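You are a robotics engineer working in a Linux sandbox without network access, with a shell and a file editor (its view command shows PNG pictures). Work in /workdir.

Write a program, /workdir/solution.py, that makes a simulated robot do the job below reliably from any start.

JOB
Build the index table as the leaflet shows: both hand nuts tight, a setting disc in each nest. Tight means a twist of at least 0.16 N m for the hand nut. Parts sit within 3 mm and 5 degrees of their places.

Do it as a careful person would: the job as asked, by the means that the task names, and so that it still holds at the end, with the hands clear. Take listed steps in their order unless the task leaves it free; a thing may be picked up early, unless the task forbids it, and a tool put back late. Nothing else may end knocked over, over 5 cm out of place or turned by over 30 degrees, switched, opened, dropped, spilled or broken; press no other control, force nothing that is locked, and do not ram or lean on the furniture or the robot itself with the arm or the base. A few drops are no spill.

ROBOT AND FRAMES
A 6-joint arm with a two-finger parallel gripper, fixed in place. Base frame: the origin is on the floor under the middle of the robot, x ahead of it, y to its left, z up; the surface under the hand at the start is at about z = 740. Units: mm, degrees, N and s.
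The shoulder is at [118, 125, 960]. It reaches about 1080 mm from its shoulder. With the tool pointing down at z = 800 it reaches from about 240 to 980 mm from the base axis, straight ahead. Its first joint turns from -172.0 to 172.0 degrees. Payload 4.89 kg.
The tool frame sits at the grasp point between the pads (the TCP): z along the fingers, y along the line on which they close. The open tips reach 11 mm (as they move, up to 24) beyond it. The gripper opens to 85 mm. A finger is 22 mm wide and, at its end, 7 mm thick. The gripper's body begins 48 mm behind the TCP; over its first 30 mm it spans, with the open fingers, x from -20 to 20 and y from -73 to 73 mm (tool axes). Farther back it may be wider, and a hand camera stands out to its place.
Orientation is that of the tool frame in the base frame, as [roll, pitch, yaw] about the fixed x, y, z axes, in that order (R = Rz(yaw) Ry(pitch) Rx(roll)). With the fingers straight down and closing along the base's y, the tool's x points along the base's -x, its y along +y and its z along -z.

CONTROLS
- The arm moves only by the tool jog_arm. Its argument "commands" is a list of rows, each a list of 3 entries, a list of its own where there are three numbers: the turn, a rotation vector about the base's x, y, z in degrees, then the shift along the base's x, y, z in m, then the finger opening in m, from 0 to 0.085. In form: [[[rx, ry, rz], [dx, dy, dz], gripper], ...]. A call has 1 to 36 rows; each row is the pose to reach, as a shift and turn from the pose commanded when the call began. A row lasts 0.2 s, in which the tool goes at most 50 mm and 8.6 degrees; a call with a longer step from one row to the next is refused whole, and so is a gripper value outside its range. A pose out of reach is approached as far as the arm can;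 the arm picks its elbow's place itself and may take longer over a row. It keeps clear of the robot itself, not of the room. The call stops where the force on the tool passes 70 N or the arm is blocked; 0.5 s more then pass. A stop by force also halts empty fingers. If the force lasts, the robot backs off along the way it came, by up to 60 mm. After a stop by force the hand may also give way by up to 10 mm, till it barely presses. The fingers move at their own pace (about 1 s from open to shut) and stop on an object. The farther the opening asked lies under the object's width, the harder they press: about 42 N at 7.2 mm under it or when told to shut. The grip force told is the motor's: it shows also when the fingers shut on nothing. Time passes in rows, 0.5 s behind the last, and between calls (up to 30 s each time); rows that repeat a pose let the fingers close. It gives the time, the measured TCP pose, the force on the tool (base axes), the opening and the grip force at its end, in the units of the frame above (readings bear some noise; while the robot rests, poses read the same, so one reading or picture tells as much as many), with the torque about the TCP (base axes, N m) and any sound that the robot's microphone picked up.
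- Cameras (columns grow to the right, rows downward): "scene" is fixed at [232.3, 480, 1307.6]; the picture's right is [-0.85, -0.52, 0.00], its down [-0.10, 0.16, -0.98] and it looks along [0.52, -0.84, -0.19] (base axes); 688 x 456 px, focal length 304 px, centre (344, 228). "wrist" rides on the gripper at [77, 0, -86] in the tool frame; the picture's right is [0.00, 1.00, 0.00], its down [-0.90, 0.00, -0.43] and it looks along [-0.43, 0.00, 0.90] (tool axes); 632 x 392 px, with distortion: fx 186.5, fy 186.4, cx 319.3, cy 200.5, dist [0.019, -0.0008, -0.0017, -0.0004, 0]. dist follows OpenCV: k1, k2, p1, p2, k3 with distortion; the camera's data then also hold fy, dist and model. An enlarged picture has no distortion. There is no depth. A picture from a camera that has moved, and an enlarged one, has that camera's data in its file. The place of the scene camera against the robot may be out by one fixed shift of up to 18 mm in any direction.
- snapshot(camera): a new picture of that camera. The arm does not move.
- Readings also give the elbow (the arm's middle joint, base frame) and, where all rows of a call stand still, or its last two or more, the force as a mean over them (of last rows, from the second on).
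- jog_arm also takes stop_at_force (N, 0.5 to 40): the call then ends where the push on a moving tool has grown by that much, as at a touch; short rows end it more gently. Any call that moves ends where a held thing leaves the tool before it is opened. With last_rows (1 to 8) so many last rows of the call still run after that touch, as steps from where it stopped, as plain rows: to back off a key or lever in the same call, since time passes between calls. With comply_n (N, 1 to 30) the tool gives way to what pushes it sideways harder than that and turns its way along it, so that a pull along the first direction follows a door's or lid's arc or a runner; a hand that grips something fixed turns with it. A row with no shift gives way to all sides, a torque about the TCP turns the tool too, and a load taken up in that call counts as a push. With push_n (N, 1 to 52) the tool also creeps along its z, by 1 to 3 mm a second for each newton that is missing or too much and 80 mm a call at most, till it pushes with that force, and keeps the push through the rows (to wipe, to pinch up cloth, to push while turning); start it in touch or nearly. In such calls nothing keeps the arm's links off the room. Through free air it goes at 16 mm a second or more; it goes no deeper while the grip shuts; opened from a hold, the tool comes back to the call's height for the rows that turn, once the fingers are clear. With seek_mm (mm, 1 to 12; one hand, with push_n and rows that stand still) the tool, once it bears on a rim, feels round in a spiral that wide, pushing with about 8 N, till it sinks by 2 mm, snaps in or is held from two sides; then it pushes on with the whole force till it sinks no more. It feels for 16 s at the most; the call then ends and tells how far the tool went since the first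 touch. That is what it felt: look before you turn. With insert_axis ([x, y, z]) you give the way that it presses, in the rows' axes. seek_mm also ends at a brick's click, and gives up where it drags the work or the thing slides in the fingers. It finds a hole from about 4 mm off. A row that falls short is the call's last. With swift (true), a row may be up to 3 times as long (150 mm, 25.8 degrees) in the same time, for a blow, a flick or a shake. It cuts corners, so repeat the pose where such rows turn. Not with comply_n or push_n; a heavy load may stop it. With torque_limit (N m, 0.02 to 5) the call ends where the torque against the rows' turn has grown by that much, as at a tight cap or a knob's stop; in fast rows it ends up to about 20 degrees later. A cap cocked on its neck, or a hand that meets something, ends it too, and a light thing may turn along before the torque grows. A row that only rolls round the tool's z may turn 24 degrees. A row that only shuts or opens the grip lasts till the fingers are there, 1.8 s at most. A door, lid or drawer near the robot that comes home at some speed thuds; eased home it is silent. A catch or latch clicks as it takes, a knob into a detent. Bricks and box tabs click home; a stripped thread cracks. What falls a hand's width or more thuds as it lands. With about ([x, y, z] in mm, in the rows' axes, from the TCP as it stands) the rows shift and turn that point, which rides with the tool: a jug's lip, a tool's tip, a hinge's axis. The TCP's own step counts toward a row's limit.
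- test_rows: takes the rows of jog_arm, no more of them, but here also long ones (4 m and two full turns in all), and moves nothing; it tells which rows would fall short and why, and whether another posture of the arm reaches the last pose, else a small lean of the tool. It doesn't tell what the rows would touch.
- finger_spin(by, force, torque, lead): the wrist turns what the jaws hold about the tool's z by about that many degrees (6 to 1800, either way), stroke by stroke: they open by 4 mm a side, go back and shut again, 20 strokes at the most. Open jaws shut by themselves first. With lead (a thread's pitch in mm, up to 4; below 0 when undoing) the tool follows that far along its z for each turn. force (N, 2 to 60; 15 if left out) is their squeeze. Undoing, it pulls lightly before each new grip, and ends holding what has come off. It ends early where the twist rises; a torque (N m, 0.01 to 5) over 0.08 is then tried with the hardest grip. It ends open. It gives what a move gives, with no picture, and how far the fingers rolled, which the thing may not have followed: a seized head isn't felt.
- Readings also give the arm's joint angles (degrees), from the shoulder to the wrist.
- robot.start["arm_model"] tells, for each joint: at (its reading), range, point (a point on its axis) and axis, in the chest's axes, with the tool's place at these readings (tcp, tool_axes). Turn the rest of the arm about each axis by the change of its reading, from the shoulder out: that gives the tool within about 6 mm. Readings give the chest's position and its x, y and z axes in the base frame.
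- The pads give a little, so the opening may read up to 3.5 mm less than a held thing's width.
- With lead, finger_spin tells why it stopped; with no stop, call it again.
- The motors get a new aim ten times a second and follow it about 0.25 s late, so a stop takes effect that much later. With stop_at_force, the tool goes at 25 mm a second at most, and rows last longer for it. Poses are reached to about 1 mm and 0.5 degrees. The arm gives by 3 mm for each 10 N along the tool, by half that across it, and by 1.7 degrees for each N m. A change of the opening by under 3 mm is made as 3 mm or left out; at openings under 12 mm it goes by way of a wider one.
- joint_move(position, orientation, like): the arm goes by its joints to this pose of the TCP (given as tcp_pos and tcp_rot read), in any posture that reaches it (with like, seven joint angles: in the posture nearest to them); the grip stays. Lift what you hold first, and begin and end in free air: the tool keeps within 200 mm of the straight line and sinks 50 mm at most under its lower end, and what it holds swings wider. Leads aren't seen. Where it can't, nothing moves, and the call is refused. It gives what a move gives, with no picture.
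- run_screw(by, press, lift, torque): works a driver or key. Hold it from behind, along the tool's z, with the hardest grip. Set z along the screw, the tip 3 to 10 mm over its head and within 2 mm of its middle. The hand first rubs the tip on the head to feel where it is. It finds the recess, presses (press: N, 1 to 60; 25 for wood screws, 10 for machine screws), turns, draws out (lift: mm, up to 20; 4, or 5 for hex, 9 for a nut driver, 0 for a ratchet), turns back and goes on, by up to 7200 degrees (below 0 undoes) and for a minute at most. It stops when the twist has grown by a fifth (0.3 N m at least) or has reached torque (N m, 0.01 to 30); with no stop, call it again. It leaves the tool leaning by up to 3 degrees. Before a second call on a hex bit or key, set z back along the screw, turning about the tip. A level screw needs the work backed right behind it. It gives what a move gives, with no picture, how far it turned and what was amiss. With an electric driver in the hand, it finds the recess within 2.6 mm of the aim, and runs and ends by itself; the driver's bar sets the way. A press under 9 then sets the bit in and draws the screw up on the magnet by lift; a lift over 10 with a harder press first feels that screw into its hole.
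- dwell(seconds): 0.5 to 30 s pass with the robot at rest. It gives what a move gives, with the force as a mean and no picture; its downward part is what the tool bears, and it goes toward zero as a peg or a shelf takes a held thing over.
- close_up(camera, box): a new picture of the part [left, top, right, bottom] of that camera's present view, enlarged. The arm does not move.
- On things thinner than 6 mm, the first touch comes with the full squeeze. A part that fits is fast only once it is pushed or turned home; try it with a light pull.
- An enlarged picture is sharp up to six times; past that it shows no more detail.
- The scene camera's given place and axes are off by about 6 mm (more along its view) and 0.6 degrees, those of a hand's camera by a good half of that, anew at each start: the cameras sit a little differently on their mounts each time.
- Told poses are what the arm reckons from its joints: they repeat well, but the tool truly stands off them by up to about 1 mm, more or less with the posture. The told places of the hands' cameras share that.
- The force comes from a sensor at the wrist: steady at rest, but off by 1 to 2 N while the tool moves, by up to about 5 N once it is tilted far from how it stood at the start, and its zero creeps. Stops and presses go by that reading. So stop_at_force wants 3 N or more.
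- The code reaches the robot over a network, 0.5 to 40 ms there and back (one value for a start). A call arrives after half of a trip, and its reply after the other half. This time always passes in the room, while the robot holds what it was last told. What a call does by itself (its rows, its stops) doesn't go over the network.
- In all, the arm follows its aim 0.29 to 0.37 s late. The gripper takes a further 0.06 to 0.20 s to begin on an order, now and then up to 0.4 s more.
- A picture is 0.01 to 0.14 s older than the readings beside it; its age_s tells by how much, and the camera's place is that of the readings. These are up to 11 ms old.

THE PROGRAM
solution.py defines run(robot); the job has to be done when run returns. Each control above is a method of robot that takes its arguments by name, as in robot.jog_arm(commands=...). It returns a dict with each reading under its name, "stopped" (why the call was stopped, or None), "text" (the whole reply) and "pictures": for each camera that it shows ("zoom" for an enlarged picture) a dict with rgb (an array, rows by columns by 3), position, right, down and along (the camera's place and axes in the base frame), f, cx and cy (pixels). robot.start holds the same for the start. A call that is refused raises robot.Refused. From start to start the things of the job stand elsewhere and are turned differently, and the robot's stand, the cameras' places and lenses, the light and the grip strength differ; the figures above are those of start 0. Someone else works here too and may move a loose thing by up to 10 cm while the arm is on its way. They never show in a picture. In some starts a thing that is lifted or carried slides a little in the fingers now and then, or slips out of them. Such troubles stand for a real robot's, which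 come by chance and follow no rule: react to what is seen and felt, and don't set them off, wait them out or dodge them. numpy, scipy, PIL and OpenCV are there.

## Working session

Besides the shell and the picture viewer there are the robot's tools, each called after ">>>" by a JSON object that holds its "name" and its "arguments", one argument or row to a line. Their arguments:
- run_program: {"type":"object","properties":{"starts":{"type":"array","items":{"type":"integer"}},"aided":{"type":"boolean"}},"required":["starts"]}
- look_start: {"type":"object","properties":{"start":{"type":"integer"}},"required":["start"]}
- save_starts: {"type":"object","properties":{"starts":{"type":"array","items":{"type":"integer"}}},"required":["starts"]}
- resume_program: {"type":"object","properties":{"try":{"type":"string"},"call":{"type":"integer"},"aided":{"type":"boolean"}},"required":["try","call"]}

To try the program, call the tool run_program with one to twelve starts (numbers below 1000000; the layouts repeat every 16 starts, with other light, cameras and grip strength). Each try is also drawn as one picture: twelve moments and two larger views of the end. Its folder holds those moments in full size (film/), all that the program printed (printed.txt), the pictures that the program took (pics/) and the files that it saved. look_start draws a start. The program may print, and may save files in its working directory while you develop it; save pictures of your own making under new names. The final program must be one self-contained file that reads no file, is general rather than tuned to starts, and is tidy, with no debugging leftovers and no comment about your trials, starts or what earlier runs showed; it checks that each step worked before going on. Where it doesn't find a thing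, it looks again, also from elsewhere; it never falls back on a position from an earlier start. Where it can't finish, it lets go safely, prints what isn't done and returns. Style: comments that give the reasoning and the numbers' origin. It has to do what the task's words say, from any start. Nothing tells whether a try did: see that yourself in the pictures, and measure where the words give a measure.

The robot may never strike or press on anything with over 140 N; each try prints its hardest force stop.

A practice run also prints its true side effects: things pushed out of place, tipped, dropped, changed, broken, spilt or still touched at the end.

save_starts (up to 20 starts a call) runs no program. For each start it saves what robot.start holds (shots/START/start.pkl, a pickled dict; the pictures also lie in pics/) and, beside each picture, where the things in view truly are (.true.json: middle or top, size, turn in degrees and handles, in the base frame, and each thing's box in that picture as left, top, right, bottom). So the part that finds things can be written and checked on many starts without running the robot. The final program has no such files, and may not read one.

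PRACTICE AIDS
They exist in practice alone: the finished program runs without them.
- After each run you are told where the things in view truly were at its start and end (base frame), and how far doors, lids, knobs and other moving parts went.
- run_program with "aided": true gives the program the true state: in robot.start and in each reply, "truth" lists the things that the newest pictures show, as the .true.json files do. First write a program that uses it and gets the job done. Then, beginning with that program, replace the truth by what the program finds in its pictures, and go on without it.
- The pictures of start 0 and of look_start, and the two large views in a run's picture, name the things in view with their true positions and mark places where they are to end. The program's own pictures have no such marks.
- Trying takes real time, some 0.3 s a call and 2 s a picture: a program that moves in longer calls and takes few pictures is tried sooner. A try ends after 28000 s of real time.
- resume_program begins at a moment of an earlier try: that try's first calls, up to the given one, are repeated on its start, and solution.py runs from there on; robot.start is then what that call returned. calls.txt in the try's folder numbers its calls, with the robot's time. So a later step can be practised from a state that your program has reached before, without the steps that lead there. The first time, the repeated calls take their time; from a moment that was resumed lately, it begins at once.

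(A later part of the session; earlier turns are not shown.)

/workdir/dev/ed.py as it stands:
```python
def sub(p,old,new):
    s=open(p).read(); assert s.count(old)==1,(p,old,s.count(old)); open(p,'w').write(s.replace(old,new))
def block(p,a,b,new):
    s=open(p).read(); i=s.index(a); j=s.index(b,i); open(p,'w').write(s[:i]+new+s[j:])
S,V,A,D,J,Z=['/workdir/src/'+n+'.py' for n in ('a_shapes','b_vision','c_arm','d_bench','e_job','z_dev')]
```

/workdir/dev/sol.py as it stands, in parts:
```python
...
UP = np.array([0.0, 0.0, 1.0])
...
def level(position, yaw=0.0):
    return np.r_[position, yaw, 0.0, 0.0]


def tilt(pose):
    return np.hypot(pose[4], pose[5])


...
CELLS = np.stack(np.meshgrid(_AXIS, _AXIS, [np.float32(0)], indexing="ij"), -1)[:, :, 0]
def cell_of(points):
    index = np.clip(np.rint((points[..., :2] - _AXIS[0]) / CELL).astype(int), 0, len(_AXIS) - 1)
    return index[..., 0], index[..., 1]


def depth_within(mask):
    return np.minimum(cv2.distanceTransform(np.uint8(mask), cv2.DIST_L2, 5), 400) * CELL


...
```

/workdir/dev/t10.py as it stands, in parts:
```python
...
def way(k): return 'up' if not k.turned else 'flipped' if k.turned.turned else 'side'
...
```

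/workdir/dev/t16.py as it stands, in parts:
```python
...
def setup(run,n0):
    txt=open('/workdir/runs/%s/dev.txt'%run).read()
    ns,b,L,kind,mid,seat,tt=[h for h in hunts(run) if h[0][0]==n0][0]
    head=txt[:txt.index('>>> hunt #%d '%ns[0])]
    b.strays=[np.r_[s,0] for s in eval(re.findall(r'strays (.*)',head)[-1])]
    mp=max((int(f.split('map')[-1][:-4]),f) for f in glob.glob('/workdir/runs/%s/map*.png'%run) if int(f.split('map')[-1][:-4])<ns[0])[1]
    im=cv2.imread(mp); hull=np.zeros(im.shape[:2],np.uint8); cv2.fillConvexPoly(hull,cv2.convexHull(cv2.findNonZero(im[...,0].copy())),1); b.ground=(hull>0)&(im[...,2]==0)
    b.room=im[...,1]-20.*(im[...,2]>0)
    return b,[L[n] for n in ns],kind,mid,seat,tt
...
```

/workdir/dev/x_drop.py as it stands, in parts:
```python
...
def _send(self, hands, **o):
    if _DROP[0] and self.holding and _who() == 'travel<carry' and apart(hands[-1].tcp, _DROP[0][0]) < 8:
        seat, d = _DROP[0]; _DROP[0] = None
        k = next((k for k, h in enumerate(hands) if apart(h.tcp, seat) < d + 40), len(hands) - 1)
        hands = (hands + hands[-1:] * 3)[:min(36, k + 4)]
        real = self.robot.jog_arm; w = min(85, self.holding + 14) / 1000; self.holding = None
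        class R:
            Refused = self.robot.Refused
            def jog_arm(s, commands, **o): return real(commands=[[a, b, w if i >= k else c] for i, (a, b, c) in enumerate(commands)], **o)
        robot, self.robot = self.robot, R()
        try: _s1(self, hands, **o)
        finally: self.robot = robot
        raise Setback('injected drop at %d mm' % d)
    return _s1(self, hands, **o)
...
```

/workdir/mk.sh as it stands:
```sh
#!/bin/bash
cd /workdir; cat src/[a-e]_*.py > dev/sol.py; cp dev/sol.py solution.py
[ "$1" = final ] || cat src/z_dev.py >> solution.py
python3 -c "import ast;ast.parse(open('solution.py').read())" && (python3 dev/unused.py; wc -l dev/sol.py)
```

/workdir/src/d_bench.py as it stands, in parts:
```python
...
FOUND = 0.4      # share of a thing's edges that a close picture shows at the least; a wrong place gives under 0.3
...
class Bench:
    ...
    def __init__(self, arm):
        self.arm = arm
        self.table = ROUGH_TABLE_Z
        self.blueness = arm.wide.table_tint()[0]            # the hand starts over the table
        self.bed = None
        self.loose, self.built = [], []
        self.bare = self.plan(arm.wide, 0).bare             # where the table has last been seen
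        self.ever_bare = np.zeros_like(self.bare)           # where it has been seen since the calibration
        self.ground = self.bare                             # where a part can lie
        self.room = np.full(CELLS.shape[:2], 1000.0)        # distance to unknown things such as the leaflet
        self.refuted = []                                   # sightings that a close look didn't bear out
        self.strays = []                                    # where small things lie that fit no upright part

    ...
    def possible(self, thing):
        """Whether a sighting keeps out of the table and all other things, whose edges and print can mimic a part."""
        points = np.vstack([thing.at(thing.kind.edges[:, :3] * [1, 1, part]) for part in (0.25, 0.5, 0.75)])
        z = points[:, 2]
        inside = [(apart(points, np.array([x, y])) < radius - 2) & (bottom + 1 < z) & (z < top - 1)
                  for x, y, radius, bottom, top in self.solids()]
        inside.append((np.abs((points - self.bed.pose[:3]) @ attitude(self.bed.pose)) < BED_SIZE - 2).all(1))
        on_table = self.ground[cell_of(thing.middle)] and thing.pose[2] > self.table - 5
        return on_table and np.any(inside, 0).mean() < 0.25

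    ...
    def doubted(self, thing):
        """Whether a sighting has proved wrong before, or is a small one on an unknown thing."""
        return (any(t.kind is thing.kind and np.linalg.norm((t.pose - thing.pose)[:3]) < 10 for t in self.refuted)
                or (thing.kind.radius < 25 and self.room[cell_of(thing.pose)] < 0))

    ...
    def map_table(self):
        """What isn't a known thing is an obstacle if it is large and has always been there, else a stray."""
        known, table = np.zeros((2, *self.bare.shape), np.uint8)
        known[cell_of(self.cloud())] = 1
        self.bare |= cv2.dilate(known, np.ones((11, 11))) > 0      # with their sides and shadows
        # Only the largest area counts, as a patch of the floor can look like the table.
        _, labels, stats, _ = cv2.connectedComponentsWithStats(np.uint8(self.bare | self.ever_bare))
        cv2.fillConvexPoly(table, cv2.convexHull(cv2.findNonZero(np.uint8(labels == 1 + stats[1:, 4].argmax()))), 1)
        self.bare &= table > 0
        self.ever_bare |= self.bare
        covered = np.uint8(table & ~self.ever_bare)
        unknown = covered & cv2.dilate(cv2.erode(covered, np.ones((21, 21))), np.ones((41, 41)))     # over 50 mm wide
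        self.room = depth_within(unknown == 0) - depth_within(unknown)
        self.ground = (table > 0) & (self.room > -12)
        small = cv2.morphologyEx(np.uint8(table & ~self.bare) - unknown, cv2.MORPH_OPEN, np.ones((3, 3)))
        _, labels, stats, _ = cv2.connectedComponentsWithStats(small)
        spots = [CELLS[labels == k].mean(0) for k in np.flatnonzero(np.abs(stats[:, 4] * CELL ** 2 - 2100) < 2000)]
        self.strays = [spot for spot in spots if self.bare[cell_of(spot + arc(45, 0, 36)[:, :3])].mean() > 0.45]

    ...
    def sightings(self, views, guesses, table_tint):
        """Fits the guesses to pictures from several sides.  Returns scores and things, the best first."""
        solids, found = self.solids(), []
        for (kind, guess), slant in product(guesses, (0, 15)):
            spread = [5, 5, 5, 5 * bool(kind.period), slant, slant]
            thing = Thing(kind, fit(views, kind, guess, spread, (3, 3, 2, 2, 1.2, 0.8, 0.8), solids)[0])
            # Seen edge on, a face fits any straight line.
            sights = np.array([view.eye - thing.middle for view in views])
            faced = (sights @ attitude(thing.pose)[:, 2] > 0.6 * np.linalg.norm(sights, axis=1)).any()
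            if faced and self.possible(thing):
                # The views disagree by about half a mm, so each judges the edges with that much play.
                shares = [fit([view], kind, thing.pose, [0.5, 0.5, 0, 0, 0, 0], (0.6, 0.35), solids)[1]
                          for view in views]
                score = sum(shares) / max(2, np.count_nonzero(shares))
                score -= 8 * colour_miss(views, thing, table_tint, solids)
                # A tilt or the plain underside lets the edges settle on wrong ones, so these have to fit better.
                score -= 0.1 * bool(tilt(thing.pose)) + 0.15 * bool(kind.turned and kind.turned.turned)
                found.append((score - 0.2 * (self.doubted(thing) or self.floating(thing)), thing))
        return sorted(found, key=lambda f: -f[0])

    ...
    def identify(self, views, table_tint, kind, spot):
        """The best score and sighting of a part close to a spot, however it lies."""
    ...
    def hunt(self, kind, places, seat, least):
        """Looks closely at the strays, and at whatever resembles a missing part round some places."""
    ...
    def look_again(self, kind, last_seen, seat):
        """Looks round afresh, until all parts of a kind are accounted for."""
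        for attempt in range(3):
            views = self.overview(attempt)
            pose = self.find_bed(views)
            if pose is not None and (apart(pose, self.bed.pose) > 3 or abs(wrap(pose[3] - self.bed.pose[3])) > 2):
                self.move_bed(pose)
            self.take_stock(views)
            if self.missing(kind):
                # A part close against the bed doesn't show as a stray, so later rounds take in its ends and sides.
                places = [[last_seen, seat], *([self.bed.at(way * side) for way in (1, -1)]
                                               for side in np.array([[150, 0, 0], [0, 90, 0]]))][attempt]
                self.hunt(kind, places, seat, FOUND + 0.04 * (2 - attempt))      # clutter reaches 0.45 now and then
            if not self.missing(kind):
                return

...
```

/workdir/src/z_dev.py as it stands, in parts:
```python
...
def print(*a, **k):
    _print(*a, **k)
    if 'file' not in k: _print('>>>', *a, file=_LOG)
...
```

```bash
cd /workdir; cp -r src dev/src_036; for s in 17 20 23 24 25 38; do echo == $s; awk '/^#/{n=$1} /^>>>/{print n, $0}' runs/036_start$s/dev.txt | sed -E 's/ +/ /g; s/>>> //; s/\.0//g; s/^#[0-9]+ hunt//; s/\. / /g; s/injected drop/DROP/' | cut -c1-110; done
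```

```text
== 17
#43 short bush: DROP at 87 mm
 #55 at [ 398 -401 754.] best 0.66 side [ 400 -402 0 128 0 0.]
#96 driver wheel: DROP at 8 mm
 #109 at [ 355 -1141 754.] best -0.42 up [ 373 -1159 44 407 -27 -8.]
 #117 wide [ 511 -483.] [[445, -531, 775], [440, -540, 764]]
 #125 at [ 445 -531 775.] best 0.86 up [ 449 -527 16 511 12 -11.]
#210 hand nut on the driver post: DROP at 9 mm
#252 hand nut on the driver post: the hand nut lay upside down
#366 dial plate: the part left the fingers
#505 disc nest 2: DROP at 70 mm
#535 disc nest 2: the disc nest isn't where it was
#617 setting disc 2: DROP at 89 mm
#666 setting disc 3: DROP at 119 mm
#751 All steps are done.
== 20
#42 short bush: DROP at 11 mm
 #54 at [716 -35 754.] best -0.21 side [731 -20 -4 46 0 0.]
 #62 wide [ 471 -553.] [[468, -496, 762]]
 #70 at [ 468 -496 762.] best 0.79 up [ 468 -496 16 0 0 0.]
#141 toothed pulley: DROP at 60 mm
 #154 at [ 374 -513 754.] best 0.86 up [ 386 -528 13 0 -28 -31.]
#201 hand nut on the driver post: DROP at 6 mm
 #213 at [716 -34 754.] best 0.29 side [732 -43 -4 155 0 0.]
 #221 wide [ 470 -553.] [[521, -500, 790], [557, -628, 758], [535, -508, 794], [470, -468, 767]]
 #229 at [ 521 -500 790.] best 0.57 flipped [ 521 -500 41 5 0 0.]
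#349 dial plate: DROP at 98 mm
#365 dial plate: the dial plate isn't where it was
 #379 wide [ 573 -327.] [[574, -330, 773]]
 #387 at [ 574 -330 773.] best 0.50 up [ 573 -333 21 44 -13 6.]
#506 disc nest 1: DROP at 1 mm
 #519 wide [ 543 -527.] [[498, -498, 811], [590, -419, 779], [574, -410, 782], [505, -501, 831]]
 #527 at [ 498 -498 811.] best 0.44 up [ 498 -497 70 0 10 2.]
 #535 at [ 590 -419 779.] best 0.23 side [ 582 -415 12 55 0 0.]
 #543 at [ 574 -410 782.] best 0.24 side [ 565 -406 11 70 0 0.]
 #551 at [ 505 -501 831.] best 0.46 up [ 498 -496 69 0 10 3.]
 #567 at [ 630 -526 754.] best 0.16 side [ 647 -542 -4 314 0 0.]
 #575 at [ 359 -988 754.] best 0.28 side [ 367 -996 3 148 0 0.]
 #583 at [ 323 -1030 754.] best 0.27 side [ 314 -1044 -4 190 0 0.]
 #591 at [836 -12 754.] best 07 side [842 -9 -0 249 0 0.]
 #598 wide [ 403 -627.] [[499, -498, 813], [459, -523, 807], [445, -640, 772]]
 #606 at [ 499 -498 813.] best 0.51 up [ 498 -497 70 0 11 3.]
#667 disc nest 3: DROP at 33 mm
#691 disc nest 3: the disc nest isn't where it was
 #706 at [ 593 -350 754.] best 0.49 up [ 585 -361 10 0 -15 14.]
#782 setting disc 2: DROP at 76 mm
 #796 wide [ 523 -493.] [[630, -461, 775], [625, -478, 780], [541, -522, 830], [476, -509, 816]]
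 #804 at [ 630 -461 775.] best 0.20 side [ 625 -477 73 137 0 0.]
 #812 at [ 625 -478 780.] best 0.17 side [ 608 -484 80 110 0 0.]
 #820 at [ 541 -522 830.] best 0.32 side [ 540 -528 86 67 0 0.]
 #828 at [ 476 -509 816.] best 0.58 up [ 478 -507 78 0 35 -16.]
#893 setting disc 3: DROP at 9 mm
 #907 at [1125 -288 754.] best -0.23 side [1109 -280 -1 47 0 0.]
 #915 wide [ 536 -422.] [[496, -477, 827], [592, -424, 783], [541, -523, 828], [633, -536, 768]]
 #923 at [ 496 -477 827.] best 0.74 up [ 497 -476 80 0 1 -8.]
#976 setting disc 4: DROP at 105 mm
 #991 wide [ 425 -526.] [[364, -574, 762], [554, -617, 765], [535, -522, 831], [400, -565, 768]]
 #999 at [ 364 -574 762.] best 0.88 up [ 365 -573 17 0 0 0.]
#1063 All steps are done.
== 23
#58 driver wheel: DROP at 54 mm
 #70 at [ 967 -639 755.] best -0.97 up [ 963 -666 11 588 -24 -16.]
 #78 at [ 271 -1173 755.] best -0.35 up [ 258 -1181 23 399 -25 8.]
 #86 wide [ 370 -575.] [[286, -599, 776]]
 #94 at [ 286 -599 776.] best 0.85 up [ 290 -598 16 213 4 -11.]
#141 star wheel: DROP at 79 mm
 #154 at [ 271 -1173 755.] best 03 up [ 292 -1171 34 37 0 -24.]
 #162 wide [ 445 -574.] [[449, -671, 766]]
 #170 at [ 449 -671 766.] best 0.87 up [ 449 -669 11 34 9 3.]
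#211 toothed pulley: DROP at 111 mm
#261 hand nut on the driver post: DROP at 43 mm
 #274 at [ 294 -1163 755.] best 0.36 side [ 282 -1177 2 39 0 0.]
 #282 wide [ 374 -561.] [[313, -530, 767], [427, -496, 770], [312, -563, 772], [346, -617, 790]]
 #290 at [ 313 -530 767.] best 0.92 up [ 313 -530 17 21 0 0.]
#506 disc nest 2: DROP at 104 mm
#543 disc nest 3: the part left the fingers
#610 setting disc 1: DROP at 76 mm
#683 setting disc 3: DROP at 60 mm
#731 setting disc 4: DROP at 28 mm
#792 All steps are done.
== 24
#29 tall bush: DROP at 88 mm
#64 short bush: DROP at 44 mm
#83 short bush: the short bush isn't where it was
 #97 at [ 445 -401 755.] best 0.71 side [ 444 -401 0 18 0 0.]
#199 hand nut on the driver post: DROP at 30 mm
#313 hand nut on the star post: the hand nut lies out of reach
 #328 wide [ 401 -1045.] [[415, -1031, 754], [375, -1078, 751], [330, -1176, 753], [351, -1121, 755]]
 #336 at [ 415 -1031 754.] best 0.32 side [ 431 -1025 3 225 0 0.]
 #344 at [ 375 -1078 751.] best 0.25 up [ 374 -1074 3 11 0 0.]
 #352 at [ 330 -1176 753.] best 0.43 side [ 333 -1182 -1 25 0 0.]
 #360 at [ 351 -1121 755.] best 0.35 side [ 359 -1127 -3 308 0 0.]
 #368 wide [ 541 -460.] [[431, -533, 800], [413, -555, 781], [487, -535, 845], [639, -429, 768]]
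 #376 at [ 431 -533 800.] best 0.24 side [ 417 -547 44 10 0 0.]
 #384 at [ 413 -555 781.] best 0.33 side [ 399 -559 18 50 0 0.]
 #392 at [ 487 -535 845.] best 0.16 up [ 475 -537 96 10 0 0.]
 #400 at [ 639 -429 768.] best 0.17 up [ 628 -428 12 4 15 37.]
 #416 at [ 636 -499 755.] best 0.10 up [ 612 -496 42 17 -11 -25.]
 #424 at [ 443 -1013 755.] best 0.30 side [ 431 -1028 2 180 0 0.]
 #432 at [ 741 -898 755.] best 0.24 side [ 724 -901 3 337 0 0.]
 #440 wide [ 418 -624.] [[398, -564, 772], [410, -587, 773], [463, -556, 852]]
 #448 at [ 398 -564 772.] best 0.34 side [ 408 -567 9 188 0 0.]
 #456 at [ 410 -587 773.] best 0.31 side [ 410 -580 9 186 0 0.]
 #464 at [ 463 -556 852.] best 0.14 up [ 472 -549 90 7 -7 5.]
 #472 wide [ 598 -384.] [[727, -356, 761], [730, -524, 759]]
 #480 at [ 727 -356 761.] best 0.27 side [ 721 -373 3 93 0 0.]
 #488 at [ 730 -524 759.] best 0.32 side [ 745 -537 -1 97 0 0.]
#506 hand nut on the star post: the hand nut lies out of reach
 #520 at [1100 -537 755.] best -09 up [1093 -539 59 1 0 0.]
 #528 wide [ 377 -1075.] [[417, -1033, 751], [421, -1021, 757], [350, -1117, 752], [349, -1106, 754]]
 #536 at [ 417 -1033 751.] best 0.30 side [ 432 -1027 2 183 0 0.]
 #544 at [ 421 -1021 757.] best 0.27 up [ 420 -1018 8 6 0 0.]
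 #552 at [ 350 -1117 752.] best 0.31 side [ 348 -1121 -0 -1 0 0.]
 #560 at [ 349 -1106 754.] best 0.28 side [ 349 -1124 -4 357 0 0.]
 #568 wide [ 541 -460.] [[431, -532, 800], [406, -550, 771], [487, -535, 845], [638, -429, 769]]
 #576 at [ 431 -532 800.] best 0.25 side [ 417 -544 46 7 0 0.]
 #584 at [ 406 -550 771.] best 0.35 side [ 398 -557 19 51 0 0.]
 #592 at [ 487 -535 845.] best 0.17 up [ 475 -538 94 10 0 0.]
 #600 at [ 638 -429 769.] best 0.18 up [ 627 -429 11 1 8 42.]
 #616 at [ 637 -496 755.] best 08 up [ 624 -480 71 3 0 0.]
 #624 at [ 443 -1013 755.] best 0.22 side [ 443 -1027 2 179 0 0.]
 #632 wide [ 418 -624.] [[408, -572, 772], [397, -564, 772], [472, -649, 756], [463, -557, 852]]
 #640 at [ 408 -572 772.] best 0.34 side [ 398 -560 19 52 0 0.]
#645 Not done (test budget used up): hand nut on the star post, disc nest 1, disc nest 2, disc nest 3, disc ne
== 25
#23 tall bush: the tall bush isn't where it was
#124 hand nut on the driver post: DROP at 78 mm
#228 dial plate: DROP at 21 mm
#245 dial plate: the dial plate isn't where it was
 #258 at [ 514 -139 755.] best -0.24 up [ 520 -161 67 120 -16 -1.]
 #266 wide [ 591 -327.] [[591, -331, 779], [519, -409, 792]]
 #274 at [ 591 -331 779.] best 0.61 up [ 589 -334 26 55 -15 11.]
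#316 hand nut on the star post: DROP at 64 mm
 #329 at [ 631 -309 755.] best 0.49 flipped [ 632 -309 0 39 0 0.]
#466 disc nest 2: DROP at 42 mm
#532 setting disc 1: DROP at 7 mm
#581 setting disc 2: DROP at 56 mm
#630 setting disc 3: DROP at 43 mm
#705 All steps are done.
== 38
#52 driver wheel: the driver wheel isn't where it was
#93 star wheel: DROP at 98 mm
#110 star wheel: the star wheel isn't where it was
 #122 wide [ 457 -657.] [[449, -656, 772], [449, -655, 783]]
 #130 at [ 449 -656 772.] best 0.81 up [ 449 -652 17 63 13 2.]
#287 hand nut on the star post: DROP at 81 mm
 #300 wide [ 489 -485.] [[420, -517, 792], [580, -552, 761], [388, -539, 776], [452, -504, 848]]
 #308 at [ 420 -517 792.] best 0.94 up [ 420 -517 42 5 0 0.]
#425 disc nest 2: DROP at 100 mm
#573 All steps are done.
```

```bash
cd /workdir; cat > /tmp/e6.py <<'E'
from ed import *
sub(D,'''        self.ground = self.bare                             # where a part can lie
        self.room = np.full(CELLS.shape[:2], 1000.0)        # distance to unknown things such as the leaflet
''','''        self.room = np.full(CELLS.shape[:2], 1000.0)        # distance to unknown things such as the leaflet
        self.inland = self.room                             # distance to those or to the table's edge
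''')
sub(D,'''        on_table = self.ground[cell_of(thing.middle)] and thing.pose[2] > self.table - 5
''','''        on_table = self.inland[cell_of(thing.middle)] > -12 and thing.pose[2] > self.table - 5
''')
sub(D,'''        """Whether a sighting has proved wrong before, or is a small one on an unknown thing."""''','''        """Whether a sighting has proved wrong before, or is a small one off the free table."""''')
sub(D,'''self.room[cell_of(thing.pose)] < 0))''','''self.inland[cell_of(thing.pose)] < 0))''')
sub(D,'''        self.room = depth_within(unknown == 0) - depth_within(unknown)
        self.ground = (table > 0) & (self.room > -12)
''','''        self.room, self.inland = (depth_within(free) - depth_within(~free) for free in (unknown == 0, table > unknown))
''')
sub(D,'''                # A tilt or the plain underside lets the edges settle on wrong ones, so these have to fit better.
                score -= 0.1 * bool(tilt(thing.pose)) + 0.15 * bool(kind.turned and kind.turned.turned)
''','''                # A tilt, or the few edges of a side or underside, may settle on wrong ones, so these must fit better.
                score -= 0.1 * bool(tilt(thing.pose)) + (0.15 if kind.turned.turned else 0.08) * 1 if False else 0
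''')
sub(D,'''                score -= 0.1 * bool(tilt(thing.pose)) + (0.15 if kind.turned.turned else 0.08) * 1 if False else 0
''','''                score -= 0.1 * bool(tilt(thing.pose)) + 0.1 * bool(kind.turned)
''')
sub(D,'''                self.hunt(kind, places, seat, FOUND + 0.04 * (2 - attempt))      # clutter reaches 0.45 now and then
''','''                self.hunt(kind, places, seat, FOUND - 0.03 * attempt)      # clutter scores up to 0.33
''')
E
PYTHONPATH=dev python3 /tmp/e6.py; ./mk.sh; grep -n "ground" src/*.py; sed -i 's/b.ground=(hull>0)&(im\[...,2\]==0)/g=(hull>0)\&(im[...,2]==0); b.inland=depth_within(g)-depth_within(~g)/' dev/t16.py; cd dev; cat > t19.py <<'E'
from t16 import *
for a in sys.argv[1:]:
    run,*ns=a.split(':')
    for n0 in ns:
        b,vs,kind,spot,seat,tt=setup(run,int(n0)); t0=time.time(); s,t=b.identify(vs,tt,kind,spot)
        print(run,n0,kind.name,'%.2f'%s,t and way(t.kind),t and (t.pose-level(b.table*UP)).round().astype(int).tolist(),'%.0fs'%(time.time()-t0),flush=True)
E
python3 t19.py 036_start20:229:527:706:828:923:999:154:70 036_start17:55 > /tmp/a.txt 2>&1 & python3 t19.py 036_start24:97:352:384:584 036_start25:329 036_start23:290:274 036_start38:308; wait; cat /tmp/a.txt
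```

```text
1751 dev/sol.py
036_start24 97 short bush 0.61 side [444, -401, 0, 18, 0, 0] 3s
036_start24 352 hand nut 0.33 side [333, -1182, -1, 25, 0, 0] 15s
036_start24 384 hand nut 0.23 side [399, -559, 18, 50, 0, 0] 35s
036_start24 584 hand nut 0.25 side [398, -557, 19, 51, 0, 0] 34s
036_start25 329 hand nut 0.54 flipped [632, -309, 0, 39, 0, 0] 19s
036_start23 290 hand nut 0.92 up [313, -530, 17, 21, 0, 0] 5s
036_start23 274 hand nut 0.26 side [282, -1177, 2, 39, 0, 0] 27s
036_start38 308 hand nut 0.94 up [420, -517, 42, 5, 0, 0] 5s
036_start20 229 hand nut 0.62 flipped [521, -500, 41, 5, 0, 0] 5s
036_start20 527 disc nest 0.44 up [498, -497, 70, 0, 10, 2] 13s
036_start20 706 disc nest 0.49 up [585, -361, 10, 0, -15, 14] 21s
036_start20 828 setting disc 0.58 up [478, -507, 78, 0, 35, -16] 7s
036_start20 923 setting disc 0.74 up [497, -476, 80, 0, 1, -8] 3s
036_start20 999 setting disc 0.88 up [365, -573, 17, 0, 0, 0] 3s
036_start20 154 toothed pulley 0.86 up [386, -528, 13, 0, -28, -31] 11s
036_start20 70 short bush 0.79 up [468, -496, 16, 0, 0, 0] 2s
036_start17 55 short bush 0.56 side [400, -402, 0, 128, 0, 0] 6s
```

```bash
cd /workdir && ls && cat mk.sh && wc -l src/*.py solution.py && ls runs | tail -5
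```

```text
dev
mk.sh
pics
runs
shots
solution.py
src
start0
#!/bin/bash
cd /workdir; cat src/[a-e]_*.py > dev/sol.py; cp dev/sol.py solution.py
[ "$1" = final ] || cat src/z_dev.py >> solution.py
python3 -c "import ast;ast.parse(open('solution.py').read())" && (python3 dev/unused.py; wc -l dev/sol.py)
   247 src/a_shapes.py
   278 src/b_vision.py
   170 src/c_arm.py
   424 src/d_bench.py
   632 src/e_job.py
    73 src/z_dev.py
  1824 solution.py
  3648 total
036_start20
036_start23
036_start24
036_start25
036_start38
```

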